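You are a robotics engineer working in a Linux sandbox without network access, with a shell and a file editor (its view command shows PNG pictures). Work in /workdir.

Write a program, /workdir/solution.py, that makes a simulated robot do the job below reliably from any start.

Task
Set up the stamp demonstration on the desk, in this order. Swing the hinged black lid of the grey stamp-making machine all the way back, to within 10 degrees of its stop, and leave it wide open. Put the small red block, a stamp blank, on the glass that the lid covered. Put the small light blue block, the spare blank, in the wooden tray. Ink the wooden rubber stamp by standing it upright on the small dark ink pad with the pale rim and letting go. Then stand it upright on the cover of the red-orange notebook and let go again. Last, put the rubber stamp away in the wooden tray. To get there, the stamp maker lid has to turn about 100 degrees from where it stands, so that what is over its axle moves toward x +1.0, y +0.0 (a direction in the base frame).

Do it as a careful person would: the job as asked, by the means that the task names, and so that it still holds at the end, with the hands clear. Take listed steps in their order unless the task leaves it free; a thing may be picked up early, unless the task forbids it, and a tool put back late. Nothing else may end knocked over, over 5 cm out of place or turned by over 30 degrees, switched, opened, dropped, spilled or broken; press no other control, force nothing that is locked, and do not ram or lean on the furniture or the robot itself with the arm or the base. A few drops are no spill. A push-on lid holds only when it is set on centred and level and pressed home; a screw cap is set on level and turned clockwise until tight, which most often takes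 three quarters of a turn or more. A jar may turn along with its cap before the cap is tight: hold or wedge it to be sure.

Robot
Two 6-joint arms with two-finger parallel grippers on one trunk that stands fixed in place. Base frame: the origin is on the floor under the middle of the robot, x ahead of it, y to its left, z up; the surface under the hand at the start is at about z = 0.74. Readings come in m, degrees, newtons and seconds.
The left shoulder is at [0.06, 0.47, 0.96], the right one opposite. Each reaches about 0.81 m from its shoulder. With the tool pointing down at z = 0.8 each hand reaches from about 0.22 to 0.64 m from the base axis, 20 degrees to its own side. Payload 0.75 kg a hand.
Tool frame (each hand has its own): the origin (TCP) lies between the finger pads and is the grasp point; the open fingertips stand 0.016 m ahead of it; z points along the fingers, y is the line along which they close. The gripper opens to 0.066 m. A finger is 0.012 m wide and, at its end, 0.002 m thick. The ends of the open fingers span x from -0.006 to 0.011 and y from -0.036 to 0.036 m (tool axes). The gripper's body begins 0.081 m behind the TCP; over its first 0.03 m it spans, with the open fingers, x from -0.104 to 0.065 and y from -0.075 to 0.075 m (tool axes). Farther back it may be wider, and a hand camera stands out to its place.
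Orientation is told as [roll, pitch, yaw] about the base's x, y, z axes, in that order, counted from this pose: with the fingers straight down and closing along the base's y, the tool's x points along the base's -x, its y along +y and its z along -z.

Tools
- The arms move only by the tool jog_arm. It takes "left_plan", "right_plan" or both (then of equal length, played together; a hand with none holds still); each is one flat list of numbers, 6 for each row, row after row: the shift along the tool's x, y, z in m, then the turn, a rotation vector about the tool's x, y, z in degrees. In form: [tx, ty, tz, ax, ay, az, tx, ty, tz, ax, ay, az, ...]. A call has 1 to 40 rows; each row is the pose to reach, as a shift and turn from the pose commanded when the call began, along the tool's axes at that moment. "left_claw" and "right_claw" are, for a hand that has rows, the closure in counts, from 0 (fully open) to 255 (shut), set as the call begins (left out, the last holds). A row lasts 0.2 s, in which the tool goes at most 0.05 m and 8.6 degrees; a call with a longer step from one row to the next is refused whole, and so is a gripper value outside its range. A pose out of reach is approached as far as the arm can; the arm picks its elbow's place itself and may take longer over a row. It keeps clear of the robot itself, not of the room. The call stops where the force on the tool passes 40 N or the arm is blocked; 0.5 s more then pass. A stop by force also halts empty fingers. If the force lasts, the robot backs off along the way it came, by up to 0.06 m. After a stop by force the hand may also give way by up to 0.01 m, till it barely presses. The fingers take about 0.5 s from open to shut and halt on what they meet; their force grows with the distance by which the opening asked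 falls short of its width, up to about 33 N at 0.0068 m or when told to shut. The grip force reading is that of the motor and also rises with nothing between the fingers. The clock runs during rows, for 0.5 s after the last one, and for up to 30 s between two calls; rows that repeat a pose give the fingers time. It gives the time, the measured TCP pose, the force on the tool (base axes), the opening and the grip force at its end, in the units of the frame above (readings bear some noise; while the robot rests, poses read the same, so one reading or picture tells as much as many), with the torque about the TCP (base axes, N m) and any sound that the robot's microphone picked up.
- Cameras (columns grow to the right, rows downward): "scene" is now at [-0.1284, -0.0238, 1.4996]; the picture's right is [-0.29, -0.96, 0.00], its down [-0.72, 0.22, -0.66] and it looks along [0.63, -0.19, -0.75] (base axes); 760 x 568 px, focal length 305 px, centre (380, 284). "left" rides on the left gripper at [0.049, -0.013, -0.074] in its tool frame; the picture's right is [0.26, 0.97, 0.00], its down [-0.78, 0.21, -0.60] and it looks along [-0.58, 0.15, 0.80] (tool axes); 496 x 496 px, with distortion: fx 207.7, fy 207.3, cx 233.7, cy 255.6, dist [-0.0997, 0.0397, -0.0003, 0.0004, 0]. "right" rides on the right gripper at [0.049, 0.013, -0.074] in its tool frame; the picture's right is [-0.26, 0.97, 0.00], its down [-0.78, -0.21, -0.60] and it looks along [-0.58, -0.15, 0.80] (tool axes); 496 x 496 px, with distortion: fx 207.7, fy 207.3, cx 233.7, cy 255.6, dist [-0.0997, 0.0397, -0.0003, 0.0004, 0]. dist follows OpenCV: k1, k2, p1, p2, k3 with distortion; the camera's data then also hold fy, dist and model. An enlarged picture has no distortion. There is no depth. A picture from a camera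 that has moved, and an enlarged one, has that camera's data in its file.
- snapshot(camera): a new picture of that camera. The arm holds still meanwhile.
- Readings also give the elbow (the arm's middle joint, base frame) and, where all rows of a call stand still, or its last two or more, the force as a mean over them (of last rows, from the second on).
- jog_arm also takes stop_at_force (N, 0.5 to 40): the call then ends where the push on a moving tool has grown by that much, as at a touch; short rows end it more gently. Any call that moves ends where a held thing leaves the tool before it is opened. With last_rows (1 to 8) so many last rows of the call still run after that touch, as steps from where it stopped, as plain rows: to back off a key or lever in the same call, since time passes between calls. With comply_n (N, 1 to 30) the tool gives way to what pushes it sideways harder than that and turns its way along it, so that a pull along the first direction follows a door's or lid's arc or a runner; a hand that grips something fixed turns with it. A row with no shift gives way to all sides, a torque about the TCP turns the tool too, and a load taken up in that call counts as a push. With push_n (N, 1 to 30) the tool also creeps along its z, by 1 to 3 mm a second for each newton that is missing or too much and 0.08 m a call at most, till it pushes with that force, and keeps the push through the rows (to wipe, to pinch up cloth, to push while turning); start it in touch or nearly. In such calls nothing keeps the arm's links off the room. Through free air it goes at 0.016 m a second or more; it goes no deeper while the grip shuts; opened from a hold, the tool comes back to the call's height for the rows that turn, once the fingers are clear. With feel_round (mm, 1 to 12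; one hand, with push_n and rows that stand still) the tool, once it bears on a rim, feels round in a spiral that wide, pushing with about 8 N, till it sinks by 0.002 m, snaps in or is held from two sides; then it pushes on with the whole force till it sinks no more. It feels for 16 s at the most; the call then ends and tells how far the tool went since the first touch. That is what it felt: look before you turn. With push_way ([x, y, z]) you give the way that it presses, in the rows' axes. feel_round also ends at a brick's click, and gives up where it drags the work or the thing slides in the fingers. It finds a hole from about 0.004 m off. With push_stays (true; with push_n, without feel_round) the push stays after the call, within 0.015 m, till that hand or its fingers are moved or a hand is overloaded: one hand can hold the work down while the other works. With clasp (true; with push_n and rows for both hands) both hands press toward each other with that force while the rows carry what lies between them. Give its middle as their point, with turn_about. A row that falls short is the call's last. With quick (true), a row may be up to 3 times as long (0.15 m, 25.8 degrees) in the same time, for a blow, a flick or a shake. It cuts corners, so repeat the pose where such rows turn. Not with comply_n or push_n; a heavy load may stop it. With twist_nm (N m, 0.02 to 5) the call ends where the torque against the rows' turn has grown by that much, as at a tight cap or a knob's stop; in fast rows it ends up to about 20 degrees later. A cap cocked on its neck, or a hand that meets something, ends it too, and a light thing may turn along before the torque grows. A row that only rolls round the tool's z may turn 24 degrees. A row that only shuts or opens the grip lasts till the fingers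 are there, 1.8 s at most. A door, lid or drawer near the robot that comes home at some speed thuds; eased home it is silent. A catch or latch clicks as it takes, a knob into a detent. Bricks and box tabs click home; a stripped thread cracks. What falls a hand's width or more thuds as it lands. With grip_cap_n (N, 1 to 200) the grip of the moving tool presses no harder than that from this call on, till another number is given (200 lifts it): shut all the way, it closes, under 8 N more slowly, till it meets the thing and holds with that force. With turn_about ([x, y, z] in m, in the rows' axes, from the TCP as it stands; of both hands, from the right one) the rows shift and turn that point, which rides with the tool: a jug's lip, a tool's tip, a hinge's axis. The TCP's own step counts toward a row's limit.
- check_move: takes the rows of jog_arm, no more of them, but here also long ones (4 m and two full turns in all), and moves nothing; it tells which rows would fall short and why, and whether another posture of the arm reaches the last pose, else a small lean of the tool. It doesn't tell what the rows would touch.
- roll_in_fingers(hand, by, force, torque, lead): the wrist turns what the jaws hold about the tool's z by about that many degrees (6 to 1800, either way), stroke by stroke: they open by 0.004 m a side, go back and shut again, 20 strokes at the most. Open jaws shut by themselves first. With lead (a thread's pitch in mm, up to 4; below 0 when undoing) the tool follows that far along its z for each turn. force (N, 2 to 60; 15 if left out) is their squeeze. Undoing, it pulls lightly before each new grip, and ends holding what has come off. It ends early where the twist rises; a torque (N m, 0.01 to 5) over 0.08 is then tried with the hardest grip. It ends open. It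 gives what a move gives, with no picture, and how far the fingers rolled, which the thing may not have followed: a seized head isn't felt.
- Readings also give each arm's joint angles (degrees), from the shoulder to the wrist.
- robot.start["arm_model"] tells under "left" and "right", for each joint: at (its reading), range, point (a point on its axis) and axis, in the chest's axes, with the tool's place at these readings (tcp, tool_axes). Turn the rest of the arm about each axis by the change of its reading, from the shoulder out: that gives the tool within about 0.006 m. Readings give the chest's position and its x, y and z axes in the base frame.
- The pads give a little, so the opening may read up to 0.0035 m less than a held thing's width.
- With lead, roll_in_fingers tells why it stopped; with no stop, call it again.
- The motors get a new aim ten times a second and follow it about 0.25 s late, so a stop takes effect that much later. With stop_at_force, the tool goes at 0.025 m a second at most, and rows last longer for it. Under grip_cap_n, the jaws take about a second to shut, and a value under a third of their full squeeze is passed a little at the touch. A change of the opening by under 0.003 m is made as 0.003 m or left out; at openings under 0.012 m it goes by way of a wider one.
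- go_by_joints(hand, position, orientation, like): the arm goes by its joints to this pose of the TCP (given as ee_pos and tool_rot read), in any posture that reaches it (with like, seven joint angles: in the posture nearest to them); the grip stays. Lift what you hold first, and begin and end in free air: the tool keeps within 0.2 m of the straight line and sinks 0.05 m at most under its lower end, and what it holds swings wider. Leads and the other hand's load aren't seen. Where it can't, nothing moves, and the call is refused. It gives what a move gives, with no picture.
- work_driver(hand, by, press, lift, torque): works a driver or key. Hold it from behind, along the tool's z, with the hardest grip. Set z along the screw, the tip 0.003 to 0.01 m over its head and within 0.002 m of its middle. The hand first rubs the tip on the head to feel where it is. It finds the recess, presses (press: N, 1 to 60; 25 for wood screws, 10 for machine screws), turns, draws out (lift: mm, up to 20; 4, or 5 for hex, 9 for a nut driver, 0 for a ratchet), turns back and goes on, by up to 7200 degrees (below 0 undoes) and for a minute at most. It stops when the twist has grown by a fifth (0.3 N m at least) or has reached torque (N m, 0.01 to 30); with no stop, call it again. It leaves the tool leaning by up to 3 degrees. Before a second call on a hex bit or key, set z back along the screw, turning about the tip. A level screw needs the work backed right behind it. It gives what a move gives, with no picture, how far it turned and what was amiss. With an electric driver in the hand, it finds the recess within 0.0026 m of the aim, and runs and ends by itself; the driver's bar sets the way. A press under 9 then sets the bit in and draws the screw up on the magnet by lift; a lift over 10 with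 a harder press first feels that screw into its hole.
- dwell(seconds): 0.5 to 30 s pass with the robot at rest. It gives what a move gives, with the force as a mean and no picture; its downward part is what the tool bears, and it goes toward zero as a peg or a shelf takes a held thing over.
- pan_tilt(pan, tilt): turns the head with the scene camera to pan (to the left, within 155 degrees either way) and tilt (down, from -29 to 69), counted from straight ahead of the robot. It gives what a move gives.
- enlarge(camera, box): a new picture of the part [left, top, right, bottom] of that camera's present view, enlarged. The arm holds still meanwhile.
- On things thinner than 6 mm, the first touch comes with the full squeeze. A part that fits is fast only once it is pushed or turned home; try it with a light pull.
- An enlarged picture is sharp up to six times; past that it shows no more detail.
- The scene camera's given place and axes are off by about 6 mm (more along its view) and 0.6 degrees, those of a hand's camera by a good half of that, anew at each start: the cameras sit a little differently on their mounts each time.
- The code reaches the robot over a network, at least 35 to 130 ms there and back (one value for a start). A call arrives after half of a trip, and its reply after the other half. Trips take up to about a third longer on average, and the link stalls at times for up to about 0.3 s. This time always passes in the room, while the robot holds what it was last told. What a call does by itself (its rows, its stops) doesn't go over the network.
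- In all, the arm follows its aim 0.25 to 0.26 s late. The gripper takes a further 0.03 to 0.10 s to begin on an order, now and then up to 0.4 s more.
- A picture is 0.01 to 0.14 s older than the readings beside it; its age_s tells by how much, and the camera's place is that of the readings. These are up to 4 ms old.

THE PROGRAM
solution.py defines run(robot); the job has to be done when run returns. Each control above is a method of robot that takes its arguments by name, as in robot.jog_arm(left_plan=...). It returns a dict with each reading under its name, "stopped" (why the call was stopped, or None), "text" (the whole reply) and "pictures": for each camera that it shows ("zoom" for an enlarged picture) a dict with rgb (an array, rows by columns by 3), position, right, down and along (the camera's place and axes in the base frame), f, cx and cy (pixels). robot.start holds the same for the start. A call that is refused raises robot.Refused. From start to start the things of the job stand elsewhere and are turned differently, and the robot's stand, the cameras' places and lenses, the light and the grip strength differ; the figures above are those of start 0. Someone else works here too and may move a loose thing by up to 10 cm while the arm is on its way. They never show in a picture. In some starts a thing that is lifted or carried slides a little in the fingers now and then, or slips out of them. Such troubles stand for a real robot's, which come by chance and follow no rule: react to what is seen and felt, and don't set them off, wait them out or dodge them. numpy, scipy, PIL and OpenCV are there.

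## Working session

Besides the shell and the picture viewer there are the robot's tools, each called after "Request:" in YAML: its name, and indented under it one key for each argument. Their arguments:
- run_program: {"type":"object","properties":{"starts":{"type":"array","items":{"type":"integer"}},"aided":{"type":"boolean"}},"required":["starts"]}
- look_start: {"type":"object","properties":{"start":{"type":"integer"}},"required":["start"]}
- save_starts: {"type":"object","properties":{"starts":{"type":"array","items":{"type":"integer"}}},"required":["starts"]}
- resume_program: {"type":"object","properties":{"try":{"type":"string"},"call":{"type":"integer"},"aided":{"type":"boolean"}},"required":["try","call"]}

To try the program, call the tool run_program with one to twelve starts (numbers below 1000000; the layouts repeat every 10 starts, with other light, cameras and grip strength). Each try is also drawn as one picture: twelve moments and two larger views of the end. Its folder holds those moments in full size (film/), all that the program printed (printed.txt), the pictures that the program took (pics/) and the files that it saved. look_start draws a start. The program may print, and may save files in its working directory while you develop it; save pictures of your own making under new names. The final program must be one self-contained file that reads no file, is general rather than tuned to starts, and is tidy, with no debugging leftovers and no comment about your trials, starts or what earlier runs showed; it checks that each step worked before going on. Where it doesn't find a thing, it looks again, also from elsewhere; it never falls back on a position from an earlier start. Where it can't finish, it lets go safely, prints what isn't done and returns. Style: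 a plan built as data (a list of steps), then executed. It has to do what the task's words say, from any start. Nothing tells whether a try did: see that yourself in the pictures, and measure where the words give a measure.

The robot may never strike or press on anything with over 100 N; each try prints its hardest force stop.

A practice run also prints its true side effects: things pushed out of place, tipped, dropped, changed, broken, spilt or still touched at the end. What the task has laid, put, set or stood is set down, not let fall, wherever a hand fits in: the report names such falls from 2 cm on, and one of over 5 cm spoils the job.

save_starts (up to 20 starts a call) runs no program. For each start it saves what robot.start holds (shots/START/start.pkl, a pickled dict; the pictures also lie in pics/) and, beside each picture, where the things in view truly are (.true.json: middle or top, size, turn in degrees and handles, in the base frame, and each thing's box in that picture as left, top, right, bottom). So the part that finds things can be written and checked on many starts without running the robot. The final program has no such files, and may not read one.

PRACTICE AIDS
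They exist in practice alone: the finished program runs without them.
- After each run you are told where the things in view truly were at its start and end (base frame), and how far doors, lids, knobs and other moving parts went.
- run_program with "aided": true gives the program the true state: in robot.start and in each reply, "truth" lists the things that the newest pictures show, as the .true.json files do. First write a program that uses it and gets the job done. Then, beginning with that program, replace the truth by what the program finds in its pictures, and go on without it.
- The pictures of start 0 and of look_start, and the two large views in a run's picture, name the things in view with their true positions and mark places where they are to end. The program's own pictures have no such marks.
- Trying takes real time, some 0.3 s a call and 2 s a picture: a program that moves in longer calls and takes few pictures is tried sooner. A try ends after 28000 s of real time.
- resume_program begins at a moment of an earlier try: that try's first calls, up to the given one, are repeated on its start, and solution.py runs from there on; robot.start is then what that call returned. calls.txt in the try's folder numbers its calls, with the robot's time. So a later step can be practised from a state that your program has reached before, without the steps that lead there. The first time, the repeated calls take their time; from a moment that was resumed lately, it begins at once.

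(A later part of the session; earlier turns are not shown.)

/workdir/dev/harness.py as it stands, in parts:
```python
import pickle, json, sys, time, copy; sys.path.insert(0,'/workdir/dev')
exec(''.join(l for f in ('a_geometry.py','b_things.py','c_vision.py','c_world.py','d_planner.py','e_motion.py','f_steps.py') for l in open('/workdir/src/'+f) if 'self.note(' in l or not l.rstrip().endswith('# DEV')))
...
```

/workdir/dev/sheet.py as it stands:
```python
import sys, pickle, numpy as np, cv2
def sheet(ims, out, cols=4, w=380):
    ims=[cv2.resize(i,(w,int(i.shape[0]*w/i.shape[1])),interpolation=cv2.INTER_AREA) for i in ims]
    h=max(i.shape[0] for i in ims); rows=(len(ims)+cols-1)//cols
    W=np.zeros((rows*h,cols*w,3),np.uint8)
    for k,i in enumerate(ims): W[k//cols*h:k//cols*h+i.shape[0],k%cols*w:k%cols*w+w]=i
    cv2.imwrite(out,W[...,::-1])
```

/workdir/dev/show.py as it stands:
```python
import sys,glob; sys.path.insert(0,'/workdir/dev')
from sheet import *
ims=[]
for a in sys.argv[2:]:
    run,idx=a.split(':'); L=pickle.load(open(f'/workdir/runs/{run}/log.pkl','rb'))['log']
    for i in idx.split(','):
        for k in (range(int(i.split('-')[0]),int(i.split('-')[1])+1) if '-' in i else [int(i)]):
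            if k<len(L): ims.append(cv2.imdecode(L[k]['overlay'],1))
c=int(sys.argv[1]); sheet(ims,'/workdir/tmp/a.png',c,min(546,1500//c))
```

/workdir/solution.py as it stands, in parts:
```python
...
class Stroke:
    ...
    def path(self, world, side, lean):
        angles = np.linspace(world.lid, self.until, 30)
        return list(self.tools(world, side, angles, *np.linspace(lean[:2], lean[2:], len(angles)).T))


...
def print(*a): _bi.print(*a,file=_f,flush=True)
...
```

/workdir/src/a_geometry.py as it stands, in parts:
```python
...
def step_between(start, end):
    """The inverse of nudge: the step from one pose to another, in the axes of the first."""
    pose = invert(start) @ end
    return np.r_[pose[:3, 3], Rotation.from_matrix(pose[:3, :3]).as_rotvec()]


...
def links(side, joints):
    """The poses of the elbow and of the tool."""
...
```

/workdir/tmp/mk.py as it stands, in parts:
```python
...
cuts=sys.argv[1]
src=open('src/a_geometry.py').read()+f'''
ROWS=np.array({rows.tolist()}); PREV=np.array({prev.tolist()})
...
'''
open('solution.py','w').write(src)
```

```bash
cd /workdir; grep -n "^[a-zD]" runs/018_start433/log.txt | cut -c1-120 | head -20; grep -n "" runs/018_start433/log.txt | grep -v "tray: true\|ink pad: true\|blank: true" | sed -n '/done: put the rubber stamp on the ink/,$p' | cut -c1-175 | sed -n '20,105p'
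```

```text
38:done: find the things
56:lid scores [0.1  0.11 0.09 0.11 0.14 0.23 0.24 0.3  0.47 0.45 0.38] [0.72 0.49 0.48 0.49 0.47 0.46 0.45 0.44 0.42 0.3
74:lid scores [0.08 0.11 0.08 0.12 0.13 0.22 0.23 0.25 0.48 0.35 0.5 ] [0.35 0.32 0.33 0.33 0.34 0.34 0.35 0.35 0.37 0.3
75:done: swing the stamp maker's lid all the way back
145:done: put the red blank on the glass
231:put the blue blank in the tray: the blue blank has been moved
296:done: put the blue blank in the tray
328:DROP rubber stamp [ 0.4  -0.26  0.9 ]
331:put the rubber stamp on the ink pad: the rubber stamp slipped out of the fingers
422:done: put the rubber stamp on the ink pad
461:DROP rubber stamp [0.27 0.01 0.82]
463:put the rubber stamp on the notebook: the rubber stamp slipped out of the fingers
539:put the rubber stamp on the notebook: the rubber stamp has not come down on its place
578:put the rubber stamp on the notebook: the rubber stamp has not come down on its place
639:done: put the rubber stamp on the notebook
656:put the rubber stamp in the tray: the hand met something on its way to the rubber stamp
676:put the rubber stamp in the tray: the hand met something on its way to the rubber stamp
694:put the rubber stamp in the tray: the hand met something on its way to the rubber stamp
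709:put the rubber stamp in the tray: the hand met something on its way to the rubber stamp
728:put the rubber stamp in the tray: the hand met something on its way to the rubber stamp
446:      r t=393.2 n=4 p=[0.226 0.063 0.807] lag=[3.5 0.  4.2] 0.6 gap=0.066 q=[66. 53. 55. 20. 75. 78.] 
447:  [93] right ('rubber stamp',) 0.1s rubb:0.82/1.0/0 ink :0.96/0.6/1/c0.78
449:         rubber stamp: true [0.221, 0.066, 0.792] yaw -77.0 tilt 0 foot 0.755 err [ 6.3 -2.5 -5.2] -1 tilt~1
450:      r t=394.8 n=2 p=[0.226 0.063 0.808] lag=[ 3.3 -0.1  3.9] 0.5 gap=0.0248 q=[66. 53. 55. 20. 75. 78.] 
451:  [94] right ('rubber stamp',) 0.1s rubb:0.97/0.6/1 ink :1.00/0.4/0/c0.80
453:         rubber stamp: true [0.221, 0.065, 0.792] yaw -78.0 tilt 0 foot 0.755 err [ 6.5 -2.3 -5. ] -0 tilt~3
454:      r t=397.1 n=8 p=[0.23  0.059 0.838] lag=[ -2.8  -4.6 -24.9] 2.6 gap=0.0252 q=[66. 52. 52. 19. 80. 79.] 
455:  [95] right ('rubber stamp',) 0.1s rubb:0.93/0.6/0 ink :1.00/0.5/0/c0.69
457:         rubber stamp: true [0.224, 0.062, 0.821] yaw -78.0 tilt 0 foot 0.784 err [ 6.4 -2.7 -3.3] -1 tilt~3
458:   way rubber stamp direct 0.7922893264401323 right [0]
459:      r t=399.4 n=7 p=[ 0.244 -0.     0.856] lag=[ -1.7  -0.8 -17.3] 2.1 gap=0.0252 q=[63. 44. 63. 14. 84. 55.] 
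460:      r t=401.0 n=5 p=[ 0.244 -0.002  0.873] lag=[  0.8  -2.  -14.4] 1.9 gap=0.0252 q=[67. 28. 87.  4. 55. 60.] 
461:DROP rubber stamp [0.27 0.01 0.82]
462:      r t=404.6 n=1 p=[ 0.244 -0.002  0.874] lag=[  0.5  -2.4 -13. ] 1.8 gap=0.0 q=[67. 28. 87.  4. 55. 60.] 
463:put the rubber stamp on the notebook: the rubber stamp slipped out of the fingers
464:  [96] scene ('notebook',) 0.7s note:1.00/0.5/0 ink :0.99/0.5/1/c0.82 rubb*:0.95/0.6/0
465:         notebook: true [0.227, -0.146, 0.744] yaw -19.0 tilt 0 foot 0.74 err [ 4.7 -4.2 -2. ] -0 tilt~1
467:         rubber stamp: true [0.318, 0.044, 0.756] yaw -72.0 tilt 93 foot 0.737 err [ 4.4 -3.8 -1. ] -1 tilt~95
468:  [97] scene ('rubber stamp',) 1.9s note:1.00/0.5/0 tray:0.97/0.5/1 rubb:0.91/0.6/0 rubb*:- blue:0.93/0.4/2 ink :0.99/0.5/0/c0.82 rubb*:-
469:         notebook: true [0.227, -0.146, 0.744] yaw -19.0 tilt 0 foot 0.74 err [ 4.7 -4.2 -2. ] -0 tilt~1
471:         rubber stamp: true [0.318, 0.044, 0.756] yaw -72.0 tilt 93 foot 0.737 err [ 4.4 -3.9 -1.1] -1 tilt~95
472:      r t=413.1 n=27 p=[ 0.319 -0.47   1.102] lag=[ 3.1  0.5 -1.7] 0.9 gap=0.0 q=[ -1. -19. 101.   1.  97.  -1.] 
473:      l t=418.3 n=23 p=[0.251 0.063 0.941] lag=[ 0.6  4.9 -3.1] 1.0 gap=0.066 q=[-65.  21.  84.   1.  76. -45.] 
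474:  [98] left ('rubber stamp',) 1.2s note:1.00/0.3/2 stam:0.96/0.6/0 red :0.98/1.0/0 rubb:0.83/1.0/1 rubb*:- ink :0.82/1.0/3/c0.66
475:         notebook: true [0.227, -0.146, 0.744] yaw -19.0 tilt 0 foot 0.74 err [ 4.6 -3.9 -2.4] -1 tilt~1
477:         rubber stamp: true [0.318, 0.044, 0.756] yaw -72.0 tilt 93 foot 0.737 err [ 4.  -3.6 -1. ] -1 tilt~95
478:   way rubber stamp direct 10.138753008140574 left [np.float64(7.038231231142369), np.float64(8.258746880381366)]
479:   ways 0.7948697269876822 right [np.float64(1.3438832811528911), np.float64(10.88995779613687)]
480:      l t=421.4 n=2 p=[0.249 0.063 0.939] lag=[ 0.3  2.6 -3.2] 0.9 gap=0.066 q=[-65.  21.  84.   0.  76. -45.] 
481:      l t=425.6 n=12 p=[0.35  0.051 0.827] lag=[2.2 1.1 1.7] 0.7 gap=0.066 q=[-50.  43.  71. -15.  71. -61.] 
482:  [99] left ('rubber stamp',) 1.0s tray:0.81/0.5/0 rubb:0.91/1.0/3 rubb*:- ink :0.61/0.7/2/c0.48
484:         rubber stamp: true [0.318, 0.044, 0.756] yaw -72.0 tilt 93 foot 0.737 err [ 4.  -3.8 -0.9] -0 tilt~95
485:      l t=428.0 n=4 p=[0.346 0.048 0.804] lag=[4.1 1.4 1.6] 0.4 gap=0.066 q=[-50.  45.  72. -15.  69. -62.] 
486:  [100] left ('rubber stamp',) 1.2s tray:0.65/0.4/0 rubb:0.91/1.0/1 rubb*:- ink :0.63/0.5/0/c0.55
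488:         rubber stamp: true [0.318, 0.044, 0.756] yaw -72.0 tilt 93 foot 0.737 err [ 4.  -3.8 -1.1] 0 tilt~95
489:      l t=430.3 n=3 p=[0.343 0.047 0.781] lag=[3.6 0.7 1.9] 0.8 gap=0.066 q=[-51.  47.  72. -15.  66. -62.] 
490:  [101] left ('rubber stamp',) 1.0s tray:- rubb:0.90/1.0/0 rubb*:- ink :0.71/0.4/1/c0.58
492:         rubber stamp: true [0.318, 0.044, 0.756] yaw -72.0 tilt 93 foot 0.737 err [ 3.9 -3.9 -1.2] 0 tilt~95
493:      l t=432.5 n=3 p=[0.341 0.047 0.758] lag=[3.4 1.2 1.5] 0.8 gap=0.066 q=[-51.  49.  73. -16.  63. -61.] 
494:  [102] left ('rubber stamp',) 1.1s rubb:0.88/1.0/0 rubb*:-
495:         rubber stamp: true [0.318, 0.044, 0.756] yaw -72.0 tilt 93 foot 0.737 err [ 3.9 -3.9 -1.1] 0 tilt~94
496:      l t=435.2 n=2 p=[0.341 0.047 0.758] lag=[2.8 1.3 0.6] 0.6 gap=0.027 q=[-51.  49.  73. -16.  63. -61.] 
497:  [103] left ('rubber stamp',) 0.1s rubb:0.87/0.8/0
498:         rubber stamp: true [0.318, 0.044, 0.756] yaw -72.0 tilt 93 foot 0.737 err [ 3.6 -3.7 -1. ] 0 tilt~95
499:      l t=437.6 n=8 p=[0.342 0.051 0.791] lag=[ -5.    6.9 -23. ] 2.9 gap=0.027 q=[-51.  46.  72. -15.  68. -62.] 
500:  [104] left ('rubber stamp',) 0.1s tray:- rubb:0.92/0.8/0 ink :0.50/0.4/0/c0.42
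501:         rubber stamp: true [0.319, 0.048, 0.79] yaw -72.0 tilt 93 foot 0.77 err [ 4.  -3.8 -1.5] 0 tilt~95
502:   way rubber stamp direct 1.6364903267609618 left [0]
503:      l t=448.2 n=40 p=[ 0.231 -0.069  0.917] lag=[ 2.9  2.1 -2. ] 1.0 gap=0.027 q=[-54.  37.  92. -91.  62.  99.] 
504:      l t=450.7 n=10 p=[ 0.252 -0.088  0.835] lag=[ 1.8  4.6 -6. ] 1.2 gap=0.027 q=[ -55.   50.   92. -112.   60.  143.] 
505:  [105] left ('rubber stamp', 'notebook') 0.2s rubb:0.88/0.8/0 note*:-
506:         notebook: true [0.227, -0.146, 0.744] yaw -19.0 tilt 0 foot 0.74 err [ 4.6 -4.  -2.3] -1 tilt~1
507:         rubber stamp: true [0.246, -0.091, 0.821] yaw 161.0 tilt 2 foot 0.783 err [ 4.5 -0.3 -6.6] -0 tilt~1
508:  [106] scene ('rubber stamp', 'notebook') 0.2s note:0.96/0.3/0 tray:0.88/0.3/0 stam:0.93/0.5/1 rubb:0.89/0.9/4 ink :1.00/0.5/1/c0.84
509:         notebook: true [0.227, -0.146, 0.744] yaw -19.0 tilt 0 foot 0.74 err [ 4.6 -4.  -2.3] -0 tilt~1
511:         rubber stamp: true [0.246, -0.091, 0.821] yaw 161.0 tilt 2 foot 0.783 err [ 6.2 -4.5 -4.3] -1 tilt~2
512:      l t=452.1 n=3 p=[ 0.25  -0.103  0.834] lag=[ 5.1 12.  -4. ] 0.5 gap=0.027 q=[ -57.   51.   88. -111.   58.  140.] 
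513:  [107] left ('rubber stamp', 'notebook') 0.1s rubb:0.81/0.8/1 note*:-
514:         notebook: true [0.227, -0.146, 0.744] yaw -19.0 tilt 0 foot 0.74 err [ 4.6 -4.  -2.2] -0 tilt~1
515:         rubber stamp: true [0.241, -0.104, 0.818] yaw 160.0 tilt 2 foot 0.78 err [ 6.1 -3.2 -4.1] 0 tilt~2
516:  [108] scene ('rubber stamp', 'notebook') 0.4s note:1.00/0.4/0 stam:0.94/0.4/1 rubb:0.90/0.9/1 ink :0.98/0.5/1/c0.83
517:         notebook: true [0.227, -0.146, 0.744] yaw -19.0 tilt 0 foot 0.74 err [ 4.6 -4.1 -2.2] -0 tilt~1
519:         rubber stamp: true [0.241, -0.104, 0.818] yaw 160.0 tilt 2 foot 0.78 err [ 6.3 -3.9 -4. ] 0 tilt~1
520:      l t=453.4 n=3 p=[ 0.249 -0.103  0.834] lag=[ 8.3 19.5 11.2] 1.1 gap=0.027 q=[ -57.   51.   88. -111.   58.  140.] 
521:  [109] left ('rubber stamp', 'notebook') 0.1s rubb:0.83/0.8/1 note*:-
522:         notebook: true [0.227, -0.146, 0.744] yaw -19.0 tilt 0 foot 0.74 err [ 4.6 -4.1 -2.2] -0 tilt~1
523:         rubber stamp: true [0.241, -0.104, 0.818] yaw 160.0 tilt 2 foot 0.78 err [ 6.1 -3.8 -4.1] 0 tilt~1
524:  [110] scene ('rubber stamp', 'notebook') 0.2s note:1.00/0.4/0 stam:0.94/0.4/1 rubb:0.85/0.9/0 ink :0.98/0.5/0/c0.83
525:         notebook: true [0.227, -0.146, 0.744] yaw -19.0 tilt 0 foot 0.74 err [ 4.6 -4.1 -2.2] -0 tilt~1
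527:         rubber stamp: true [0.241, -0.104, 0.818] yaw 160.0 tilt 2 foot 0.78 err [ 6.2 -4.2 -4. ] 0 tilt~1
528:      l t=454.7 n=4 p=[ 0.25  -0.104  0.834] lag=[12.5 24.3 38.3] 1.5 gap=0.027 q=[ -57.   51.   88. -111.   58.  141.] 
529:      l t=455.6 n=2 p=[ 0.249 -0.103  0.831] lag=[12.6 24.  39.2] 1.4 gap=0.027 q=[ -57.   52.   88. -111.   58.  141.] 
530:      down 2.5 left 28.8
531:      l t=456.4 n=2 p=[ 0.249 -0.103  0.831] lag=[13.1 23.1 42.5] 1.3 gap=0.027 q=[ -57.   52.   88. -111.   58.  141.] 
532:      down 0.0 left 28.8
533:      l t=457.1 n=2 p=[ 0.249 -0.103  0.831] lag=[13.5 22.3 45.7] 1.2 gap=0.027 q=[ -57.   52.   88. -111.   58.  141.] 
534:      down -0.0 left 28.8
535:      l t=457.9 n=2 p=[ 0.249 -0.103  0.831] lag=[13.6 21.5 49.2] 1.1 gap=0.027 q=[ -57.   52.   88. -111.   58.  141.] 
536:      down 0.0 left 28.8
537:  [111] left ('rubber stamp',) 0.1s rubb:0.86/0.8/0
538:         rubber stamp: true [0.241, -0.104, 0.816] yaw 160.0 tilt 2 foot 0.778 err [ 6.1 -3.9 -4.5] 0 tilt~1
539:put the rubber stamp on the notebook: the rubber stamp has not come down on its place
540:  [112] scene ('notebook',) 0.2s note:1.00/0.4/0 stam:0.97/0.3/1 rubb:0.90/0.8/0 ink :1.00/0.5/0/c0.83
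541:         notebook: true [0.227, -0.146, 0.744] yaw -19.0 tilt 0 foot 0.74 err [ 4.6 -4.2 -2.2] -0 tilt~1
543:         rubber stamp: true [0.241, -0.104, 0.816] yaw 160.0 tilt 2 foot 0.778 err [ 6.  -4.5 -4.6] 0 tilt~1
544:   way rubber stamp direct 2.099833203834098 left [0]
```

```bash
cd /workdir; grep -n "" runs/018_start433/log.txt | grep -v "tray: true\|ink pad: true\|blank: true\|notebook: true" | sed -n '/^639:/,/^709:/p' | cut -c1-165; python3 dev/show.py 3 018_start433:108,110,131-134
```

```text
639:done: put the rubber stamp on the notebook
640:  [131] scene ('tray',) 0.2s tray:0.55/0.3/0 stam:0.89/0.2/1 tray*:-
642:      l t=494.7 n=39 p=[0.337 0.495 1.178] lag=[17.5 22.5 75.9] 2.3 gap=0.066 q=[  7. -12.  80.  -2. 112.   8.] 
643:  [132] scene ('tray',) 0.1s tray:0.92/1.0/0 stam:0.91/0.4/0 blue:0.90/0.9/2
645:  [133] scene ('rubber stamp',) 0.1s note:1.00/0.5/0 stam:0.99/0.5/1 rubb:0.99/0.7/0 ink :0.98/0.5/0/c0.80
648:         rubber stamp: true [0.234, -0.106, 0.785] yaw 151.0 tilt 0 foot 0.748 err [ 5.9 -4.3 -3.3] -0 tilt~1
649:   way rubber stamp direct 1.3130783440179497 left [np.float64(0.6393751911594064), np.float64(0.12947509971576937)]
650:      l t=496.5 n=2 p=[0.336 0.495 1.178] lag=[17.2 22.8 75.6] 2.3 gap=0.066 q=[  7. -12.  80.  -2. 112.   8.] 
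651:      l t=503.5 n=32 p=[ 0.249 -0.083  0.954] lag=[16.5 16.4 98. ] 1.6 gap=0.066 q=[-62.  42.  51. -28.  78.  76.] 
652:  [134] left ('rubber stamp',) 0.1s note:0.98/0.9/1 rubb:0.98/1.0/2
654:         rubber stamp: true [0.234, -0.106, 0.785] yaw 151.0 tilt 0 foot 0.748 err [ 5.8 -4.1 -3.2] -0 tilt~0
655:      l t=506.0 n=9 p=[ 0.246 -0.091  0.868] lag=[17.4 13.4 98. ] 1.5 gap=0.066 q=[-63.  47.  57. -30.  68.  82.] 
656:put the rubber stamp in the tray: the hand met something on its way to the rubber stamp
657:  [135] scene ('tray',) 0.2s blue:1.00/0.3/0 tray*:-
660:      l t=514.1 n=37 p=[0.341 0.494 1.175] lag=[17.9 21.6 76.1] 2.3 gap=0.066 q=[  6. -11.  80.  -2. 111.   7.] 
661:  [136] scene ('tray',) 0.1s tray:0.98/0.9/0 stam:0.93/0.4/0 blue:0.79/1.0/0
664:  [137] scene ('rubber stamp',) 0.2s note:1.00/0.5/0 stam:0.99/0.5/1 rubb:0.99/0.7/0 ink :0.98/0.5/0/c0.81
667:         rubber stamp: true [0.234, -0.106, 0.785] yaw 151.0 tilt 0 foot 0.748 err [ 5.8 -4.3 -3.1] -0 tilt~0
668:   way rubber stamp direct 2.0736799488316358 left [np.float64(1.1838483930416828), np.float64(0.1294771987661444)]
669:      l t=516.0 n=2 p=[0.341 0.494 1.175] lag=[17.5 22.  75.9] 2.3 gap=0.066 q=[  6. -11.  80.  -2. 111.   7.] 
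670:      l t=523.1 n=33 p=[ 0.257 -0.08   0.958] lag=[16.1 16.1 98.6] 1.8 gap=0.066 q=[-58.  41.  57. -40.  75. -95.] 
671:  [138] left ('rubber stamp',) 0.1s note:0.98/0.8/1 rubb:0.99/1.0/0 ink :0.72/0.8/2/c0.56
674:         rubber stamp: true [0.234, -0.106, 0.785] yaw 151.0 tilt 0 foot 0.748 err [ 5.9 -4.4 -3.2] -1 tilt~1
675:      l t=525.7 n=9 p=[ 0.246 -0.088  0.867] lag=[16.2 14.3 97.8] 1.2 gap=0.066 q=[-60.  46.  63. -42.  65. -89.] 
676:put the rubber stamp in the tray: the hand met something on its way to the rubber stamp
677:  [139] scene ('tray',) 0.1s tray*:-
679:      l t=533.9 n=37 p=[0.341 0.493 1.175] lag=[17.8 21.4 75.7] 2.4 gap=0.066 q=[  6. -11.  80.  -2. 111.   7.] 
680:  [140] scene ('tray',) 0.1s tray:0.98/0.9/0 stam:0.91/0.4/0 blue:0.79/1.0/0
683:  [141] scene ('rubber stamp',) 0.1s note:1.00/0.5/0 stam:0.99/0.5/1 rubb:0.99/0.7/0 ink :0.98/0.5/0/c0.80
686:         rubber stamp: true [0.234, -0.106, 0.785] yaw 151.0 tilt 0 foot 0.748 err [ 5.9 -4.4 -3.1] -0 tilt~1
687:   way rubber stamp direct 2.197737225304753 left [np.float64(1.5130319402843107), np.float64(0.1296688001086892)]
688:      l t=535.7 n=2 p=[0.34  0.493 1.175] lag=[17.5 21.5 75.5] 2.3 gap=0.066 q=[  6. -11.  80.  -2. 111.   7.] 
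689:      l t=542.3 n=30 p=[ 0.247 -0.088  0.954] lag=[15.6 15.6 97.8] 1.6 gap=0.066 q=[-65.  46.  41. -18.  85.  70.] 
690:  [142] left ('rubber stamp',) 0.1s note:0.97/0.9/0 rubb:0.97/1.0/2
692:         rubber stamp: true [0.234, -0.106, 0.785] yaw 151.0 tilt 0 foot 0.748 err [ 5.9 -4.2 -3.1] -0 tilt~0
693:      l t=544.8 n=9 p=[ 0.244 -0.092  0.871] lag=[16.7 13.8 98.2] 1.7 gap=0.066 q=[-66.  49.  51. -19.  73.  73.] 
694:put the rubber stamp in the tray: the hand met something on its way to the rubber stamp
695:  [143] scene ('tray',) 0.1s tray:1.00/0.4/0 blue:1.00/0.5/0
698:  [144] scene ('rubber stamp',) 0.1s note:1.00/0.5/0 rubb:0.99/0.7/0 ink :0.98/0.5/0/c0.80
701:         rubber stamp: true [0.234, -0.106, 0.785] yaw 151.0 tilt 0 foot 0.748 err [ 5.8 -4.4 -3. ] -0 tilt~0
702:   way rubber stamp direct 2.236997703917303 left [np.float64(1.3669264134913637), np.float64(0.12950172433771936)]
703:      l t=546.6 n=2 p=[ 0.244 -0.092  0.871] lag=[16.3 14.2 97.5] 1.6 gap=0.066 q=[-66.  49.  51. -19.  73.  73.] 
704:      l t=548.5 n=7 p=[ 0.256 -0.084  0.898] lag=[13.  16.1 80.5] 0.6 gap=0.066 q=[-60.  39.  71. -40.  57.  77.] 
705:  [145] left ('rubber stamp',) 0.1s note:0.96/0.9/0 rubb:0.93/1.0/1
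707:         rubber stamp: true [0.234, -0.106, 0.785] yaw 151.0 tilt 0 foot 0.748 err [ 5.8 -4.3 -3. ] -0 tilt~0
708:      l t=550.2 n=5 p=[ 0.247 -0.094  0.876] lag=[16.8 13.4 99.4] 1.2 gap=0.066 q=[-61.  40.  74. -44.  50.  82.] 
709:put the rubber stamp in the tray: the hand met something on its way to the rubber stamp
```

View /workdir/tmp/a.png

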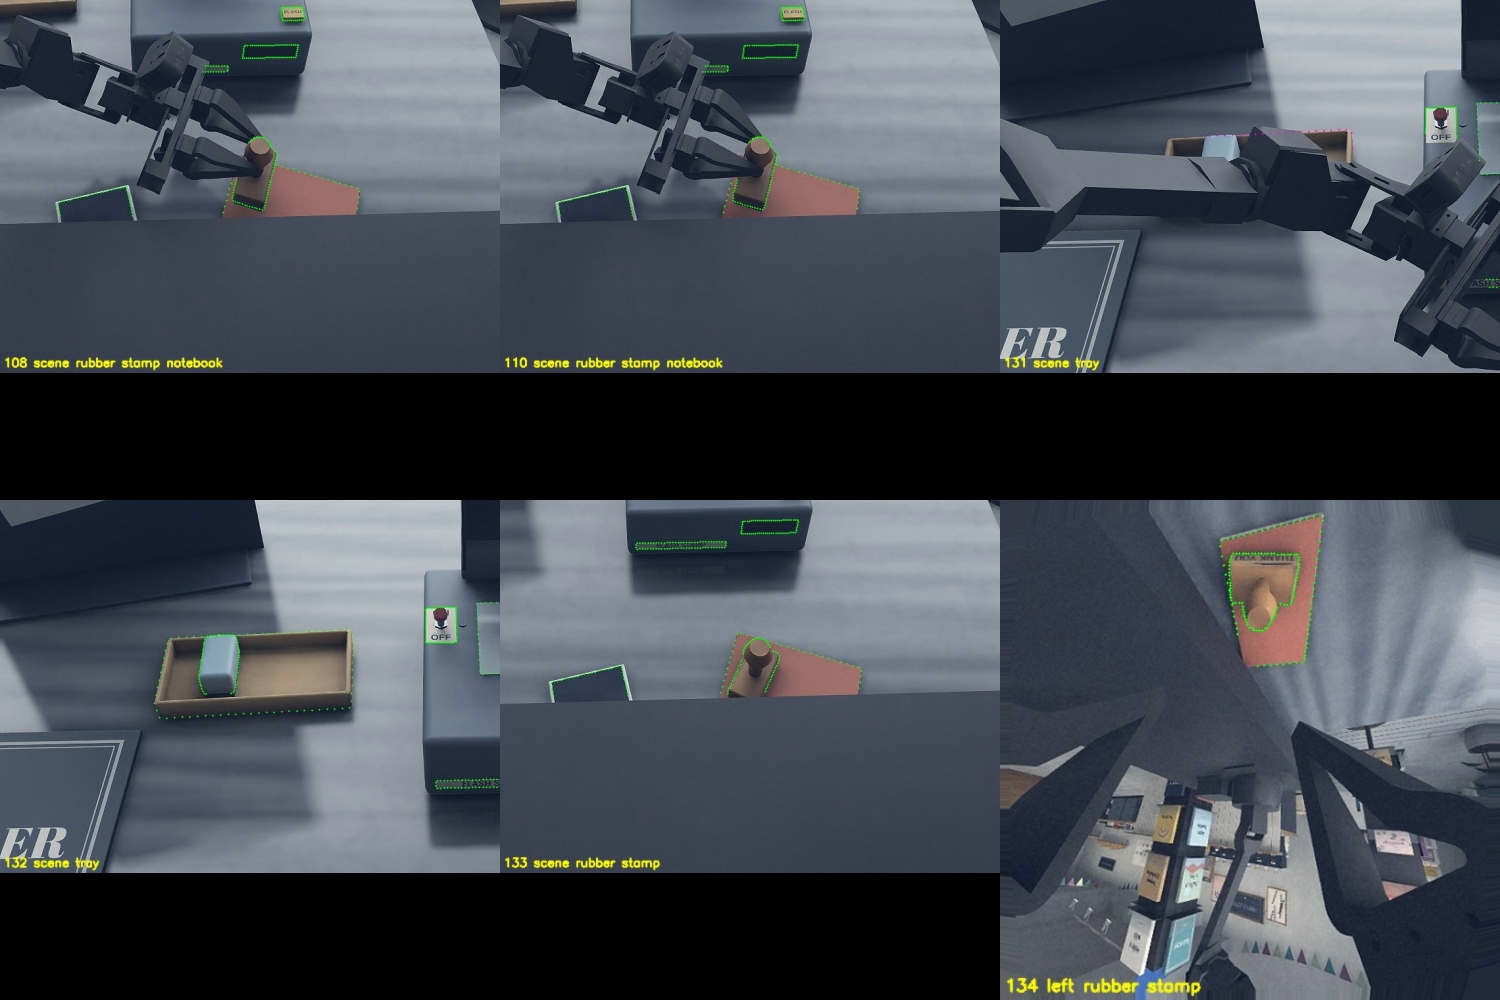

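```bash
cd /workdir; grep -n " 45[0-5]\.[0-9] s" runs/018_start433/calls.txt; cat > tmp/mk2.py <<'EOF'
import sys; sys.path.insert(0,'/workdir/dev')
from harness import *
D=pickle.load(open('runs/018_start433/log.pkl','rb'))
k=[i for i,m in enumerate(D['moves']) if abs(m['t']-452.1)<0.1][0]
M=D['moves']
src=open('src/a_geometry.py').read()+f'''
PARTS={[m['rows'].tolist() for m in M[k:k+3]]}; PREV=np.array({M[k-1]['rows'][-1].tolist()})
np.set_printoptions(linewidth=200,suppress=True)
def run(robot):
    cmd=links('left',PREV)[1]
    for part in PARTS:
        part=links('left',np.array(part))[1]
        st=np.array([step_between(cmd,p) for p in part]); cmd=part[-1]
        plan=np.c_[st[:,:3],np.degrees(st[:,3:])].ravel().tolist()
        c=robot.check_move(left_plan=plan); print('CHECK',list(c),c['text'][:400])
        r=robot.jog_arm(left_plan=plan)
        print([k for k in r if not k.startswith(('right','left_','chest','head'))],r['stopped'],r['left_ft_force'],r['text'][:r['text'].index('time')])
'''
open('solution.py','w').write(src)
EOF
python3 tmp/mk2.py
```

```text
231:231 450.7 s jog_arm
232:232 450.8 s snapshot
233:233 451.0 s enlarge
234:234 452.1 s jog_arm
235:235 452.2 s snapshot
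236:236 452.3 s enlarge
237:237 453.4 s jog_arm
238:238 453.5 s snapshot
239:239 453.7 s enlarge
240:240 454.7 s jog_arm
241:241 455.6 s jog_arm
```

```bash
cd /workdir; ls; wc -l src/*; cat solution.py; cat dev/build.sh
```

```text
dev
pics
runs
shots
solution.py
src
start0
tmp
  147 src/a_geometry.py
  197 src/b_things.py
  329 src/c_vision.py
  413 src/c_world.py
  273 src/d_planner.py
  113 src/e_motion.py
  364 src/f_steps.py
 1836 total
"""Sets up the stamp demonstration on the desk.

The job is the list of steps in PLAN.  Things are found by fitting their outlines to the
pictures; the same fits calibrate the arms and the cameras.  Poses are 4 x 4 matrices in the
base frame, lengths are in metres and angles in degrees unless a name says otherwise.
"""
import contextlib
import itertools
from dataclasses import dataclass

import cv2
import numpy as np
from scipy.spatial.transform import Rotation

DESK = 0.74
UP = np.array([0.0, 0.0, 1.0])


class Trouble(Exception):
    """An attempt did not work out; the step may be tried again."""


# ----------------------------------------------------------------------------- poses

def shift(x=0.0, y=0.0, z=0.0):
    pose = np.eye(4)
    pose[:3, 3] = x, y, z
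    return pose


def turn(axis, degrees):
    """Turn about "x", "y" or "z"; an array of angles gives an array of poses."""
    angle = np.radians(degrees)
    i, j = {"x": (1, 2), "y": (2, 0), "z": (0, 1)}[axis]
    pose = np.tile(np.eye(4), np.shape(angle) + (1, 1))
    pose[..., i, i] = pose[..., j, j] = np.cos(angle)
    pose[..., j, i] = np.sin(angle)
    pose[..., i, j] = -np.sin(angle)
    return pose


def nudge(step):
    """The pose for a shift and a rotation vector (radians), six numbers in all."""
    pose = shift(*step[:3])
    pose[:3, :3] = cv2.Rodrigues(np.array(step[3:], float))[0]
    return pose


def step_between(start, end):
    """The inverse of nudge: the step from one pose to another, in the axes of the first."""
    pose = invert(start) @ end
    return np.r_[pose[:3, 3], Rotation.from_matrix(pose[:3, :3]).as_rotvec()]


def invert(pose):
    return np.linalg.inv(pose)


def carry(pose, points):
    return points @ np.swapaxes(pose[..., :3, :3], -1, -2) + pose[..., None, :3, 3]


def moved(pose, vector):
    pose = pose.copy()
    pose[..., :3, 3] += vector
    return pose


def distance(a, b):
    return float(np.linalg.norm(a[:3, 3] - b[:3, 3]))


def unit(vector):
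    return vector / np.linalg.norm(vector, axis=-1, keepdims=True)


def line(start, end, pace, swing=6.0):
    """Poses along the straight way to end, at most pace and swing apart."""
    step = step_between(start, end)
    count = max(np.linalg.norm(step[:3]) / pace, np.degrees(np.linalg.norm(step[3:])) / swing)
    count = max(1, int(np.ceil(count)))
    return [start @ nudge(step * i / count) for i in range(1, count + 1)]


POINTING_DOWN = turn("y", 180)


# ----------------------------------------------------------------------------- the robot's build

SHOULDERS = {"left": shift(0.06, 0.47, 0.96), "right": shift(0.06, -0.47, 0.96)}
OTHER = {"left": "right", "right": "left"}
UPPER_ARM, FOREARM, HAND_LENGTH, ELBOW_KINK = 0.3059, 0.3, 0.1998, 11.31
FULL_GAP = 0.066

# The joints stay within these bounds, which keep the elbow bent and the wrist off its
# singular line, and cost more the nearer they come to them.
JOINT_LOW = np.array([-120.0, -70.0, 22.0, -135.0, 14.0, -163.0])
JOINT_HIGH = np.array([120.0, 65.0, 165.0, 135.0, 118.0, 163.0])
JOINT_EASE = np.array([10.0, 12.0, 22.0, 50.0, 20.0, 25.0])


def links(side, joints):
    """The poses of the elbow and of the tool."""
    q = np.moveaxis(np.asarray(joints, float), -1, 0)
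    upper = SHOULDERS[side] @ turn("z", q[0]) @ turn("y", q[1] + ELBOW_KINK)
    elbow = upper @ shift(z=UPPER_ARM) @ turn("y", q[2] - ELBOW_KINK - 90)
    wrist = elbow @ shift(FOREARM) @ turn("x", q[3]) @ turn("y", q[4]) @ turn("x", q[5])
    return elbow, wrist @ turn("y", 90) @ shift(z=HAND_LENGTH)


def joints_for(side, tool):
    """The joint angles for tool poses; toward one out of reach, the arm is straight."""
    reach = tool[..., :3, 3] - HAND_LENGTH * tool[..., :3, 2] - SHOULDERS[side][:3, 3]
    far = np.linalg.norm(reach, axis=-1)
    rise = np.arccos(np.clip((UPPER_ARM**2 + far**2 - FOREARM**2) / (2 * UPPER_ARM * far), -1, 1))
    bend = np.arccos(np.clip((far**2 - UPPER_ARM**2 - FOREARM**2) / (2 * UPPER_ARM * FOREARM), -1, 1))
    waist = np.degrees(np.arctan2(reach[..., 1], reach[..., 0]))
    shoulder = 90 - ELBOW_KINK - np.degrees(np.arcsin(reach[..., 2] / far) + rise)
    elbow = ELBOW_KINK + np.degrees(bend)
    w = turn("y", 90 - shoulder - elbow) @ turn("z", -waist) @ tool @ turn("y", -90)
    wrist = np.degrees([np.arctan2(w[..., 1, 0], -w[..., 2, 0]),
                        np.arccos(np.clip(w[..., 0, 0], -1, 1)),
                        np.arctan2(w[..., 0, 1], w[..., 0, 2])])
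    return np.stack([waist, shoulder, elbow, *wrist], -1)


def strain(joints):
    """The cost of postures: 0 when comfortable, infinite when out of bounds."""
    room = np.minimum(joints - JOINT_LOW, JOINT_HIGH - joints)
    cost = (np.clip(1 - room / JOINT_EASE, 0, None) ** 2).sum(-1)
    return np.where((room >= 0).all(-1), cost, np.inf)


def finger_balls(gap):
    """Balls (x, y, z, radius) that fill the two fingers, in the tool frame."""
    rows = [(0.0025, 0.004, 0.012, 0.004), (0.001, 0.007, 0.002, 0.005), (0, 0.010, -0.009, 0.007),
            (0, 0.013, -0.023, 0.010), (0, 0.015, -0.042, 0.013), (0, 0.013, -0.064, 0.014)]
    return np.array([(middle + i * half, j * (gap / 2 + radius - 0.001), z, radius)
                     for middle, half, z, radius in rows for i in (-1, 1) for j in (-1, 1)])


HAND_BALLS = np.array(
    [(x, y, -0.096, 0.017) for x in (-0.016, 0.016) for y in (-0.061, -0.037, -0.012, 0.012, 0.037, 0.061)]
    + [(0.049, y, -0.076, 0.017) for y in (-0.013, 0.013)]
    + [(-0.088, 0, -0.122, 0.032), (-0.045, 0, -0.125, 0.028), (0, 0, -0.135, 0.032),
       (0, 0, -0.17, 0.036), (0, 0, -0.2, 0.036)])
FOREARM_BALLS = np.array([(x, 0, 0, 0.04) for x in np.linspace(0.05, 0.26, 5)])

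PARTS=[[[-59.47965059560576, 50.149653657741226, 89.48368307888416, -106.06658498061944, 57.839270449398796, 140.4442281999838], [-60.64814248557311, 50.81725418129352, 87.52281141314815, -105.5765513517361, 56.00349314650901, 138.8016239592199], [-60.64814248557311, 50.81725418129355, 87.52281141314813, -105.57655135173611, 56.00349314650902, 138.8016239592199]], [[-61.29072458490192, 52.53591877254017, 86.20689739859466, -106.6694314905389, 55.36691561784954, 139.9740263553995], [-61.609722214887746, 53.40376115174516, 85.51476708398981, -107.05521228238595, 55.04385505166153, 140.28592505824255], [-61.60972221488773, 53.40376115174519, 85.51476708398981, -107.05521228238597, 55.04385505166154, 140.28592505824258]], [[-61.92707028335845, 55.02612889504086, 84.56581562040277, -107.67373170721713, 54.86100580342565, 141.17074054101224], [-62.24456409519474, 56.672917083966354, 83.53085069672349, -108.2679864515221, 54.664863544973024, 141.993226848655], [-62.403350570158736, 57.50554760531267, 82.98055411078431, -108.55543051748997, 54.561048692144496, 142.38060058498348], [-62.403350570158736, 57.505547605312636, 82.98055411078434, -108.55543051748995, 54.56104869214448, 142.38060058498348]]]; PREV=np.array([-58.278517354472044, 49.54390713272707, 91.33181142750554, -106.35908912213142, 60.12222132191757, 142.45153686761506])
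np.set_printoptions(linewidth=200,suppress=True)
def run(robot):
    cmd=links('left',PREV)[1]
    for part in PARTS:
        part=links('left',np.array(part))[1]
        st=np.array([step_between(cmd,p) for p in part]); cmd=part[-1]
        plan=np.c_[st[:,:3],np.degrees(st[:,3:])].ravel().tolist()
        c=robot.check_move(left_plan=plan); print('CHECK',list(c),c['text'][:400])
        r=robot.jog_arm(left_plan=plan)
        print([k for k in r if not k.startswith(('right','left_','chest','head'))],r['stopped'],r['left_ft_force'],r['text'][:r['text'].index('time')])
#!/bin/bash
cd /workdir
F="src/a_geometry.py src/b_things.py src/c_vision.py src/c_world.py src/d_planner.py src/e_motion.py src/f_steps.py"
if [ "$1" = final ]; then cat $F | grep -v '# DEV$' > solution.py
elif [ "$1" = drops ]; then (cat $F dev/hooks.py; echo "DROPS_MAX,DROPS_P=$2,$3"; cat dev/drops.py) > solution.py
else cat $F dev/hooks.py > solution.py; fi
python3 -m py_compile solution.py && rm -rf __pycache__ && wc -l solution.py
```

```bash
cd /workdir; cat src/e_motion*
```

```text
# ----------------------------------------------------------------------------- moving

# When a joint turns back, its aim has to cross this band before friction lets it follow.
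FRICTION_BAND = np.array([0.3, 1.8, 0.5, 0.3, 0.45, 0.5])


class Arm:
    """One arm.  It takes true tool poses and leads the joints' aims by what they lag."""

    def __init__(self, robot, world, side):
        self.robot, self.world, self.side = robot, world, side
        self.commanded = world.read_tool(side)
        self.heading = np.zeros(6)

    @property
    def tool(self):
        return self.world.tool(self.side)

    @property
    def gap(self):
        return self.world.readings[f"{self.side}_finger_gap"]

    def play(self, rows, **options):
        """Command these poses, a row each; False if the arm was stopped."""
        for first in range(0, len(rows), 40):
            part = rows[first:first + 40]
            steps = np.array([step_between(self.commanded, pose) for pose in part])
            plan = np.c_[steps[:, :3], np.degrees(steps[:, 3:])].ravel().tolist()
            reply = self.robot.jog_arm(**{f"{self.side}_plan": plan}, **options)
            self.world.readings, self.commanded = reply, part[-1]
            self.trace(reply, part)  # DEV
            if reply["stopped"]:
                self.commanded, self.heading = self.world.read_tool(self.side), np.zeros(6)
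            held = self.world.held_by(self.side)
            if held and self.gap < 0.008:
                self.world.lose(held)
                raise Trouble(f"the {held} slipped out of the fingers")
            if reply["stopped"]:
                return False
        return True

    def aims(self, path):
        """The poses to command so that the joints go along a path of readings."""
        now, aim = joints_for(self.side, np.array([self.world.read_tool(self.side), self.commanded]))
        bias, aims = aim - now - self.heading * FRICTION_BAND / 2, []
        for step, joints in zip(np.diff(np.vstack([now, path]), axis=0), path):
            self.heading = np.clip(self.heading + step / 0.2, -1, 1)
            bias = bias * np.exp(-np.abs(step).max() / 40)
            aims.append(joints + bias + self.heading * FRICTION_BAND / 2)
        aims = np.array(aims)
        aims[:, 2] = np.maximum(aims[:, 2], ELBOW_KINK + 3)
        return list(links(self.side, aims)[1])

    def follow(self, tools, pace=0.012):
        """Go through the true tool poses, with rows at most pace apart."""
        rows, last = [], self.commanded
        aims = self.aims(self.world.read_joints_for(self.side, np.array(tools)))
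        for aim, beyond in zip(aims, aims[1:] + [None]):
            if beyond is None or len(line(last, beyond, pace)) > 1:
                rows += line(last, aim, pace)
                last = aim
        return self.play(rows + [last])

    def travel(self, goal, pace=0.035):
        """Go round whatever is in the way to a tool pose in free air."""
        held = self.world.held_by(self.side)
        load = None
        if held:
            balls = THINGS[held].balls
            load = np.c_[carry(self.world.poses[held], balls[:, :3]), balls[:, 3]]
        solids = [DESK_SOLID, ROBOT_BOARD] + self.world.solids(held)
        start, end = joints_for(self.side, np.array([self.tool, goal]))
        path = route(self.side, start, end, self.gap, solids, load)
        if not self.follow(links(self.side, path)[1], pace):
            raise Trouble(f"the {self.side} arm was stopped on its way")

    def reach(self, goal, tries=1):
        """Go straight to a near tool pose, and again for what the soft joints leave."""
        for _ in range(1 + tries):
            if distance(self.tool, goal) > 0.0025 and not self.follow(line(self.tool, goal, 0.003)):
                return False
        return distance(self.tool, goal) < 0.012

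    def slide(self, vector):
        """Go straight by that much, or as far as the arm reaches."""
        tools = np.array(line(self.tool, moved(self.tool, vector), 0.003))
        within = np.logical_and.accumulate(joints_for(self.side, tools)[:, 2] > ELBOW_KINK + 7)
        if within.any():
            self.follow(tools[within])

    def touch_down(self, level):
        """Lower the hand, to about that level, until what it holds stands and stops it."""
        stalls = 0
        for _ in range(7):
            before = self.tool[2, 3]
            self.slide(-0.004 * UP)
            after = self.tool[2, 3]
            print("      down", round((before - after) * 1000, 1), "left", round((after - level) * 1000, 1))  # DEV
            stalls = stalls + 1 if before - after < 0.0016 else 0
            if stalls == 3 or stalls and after < level + 0.002 * stalls:
                return

    def open_to(self, opening, rows=2, **options):
        claw = int(round(255 * np.clip(1 - opening / FULL_GAP, 0, 1)))
        self.play([self.commanded] * rows, **{f"{self.side}_claw": claw}, **options)

    def park(self):
        """Wait high up and to the side, out of the other arm's way and the head's view."""
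        rest = moved(SHOULDERS[self.side], (0.26, 0, 0.14)) @ POINTING_DOWN
        if distance(self.tool, rest) > 0.1:
            self.travel(rest)
```

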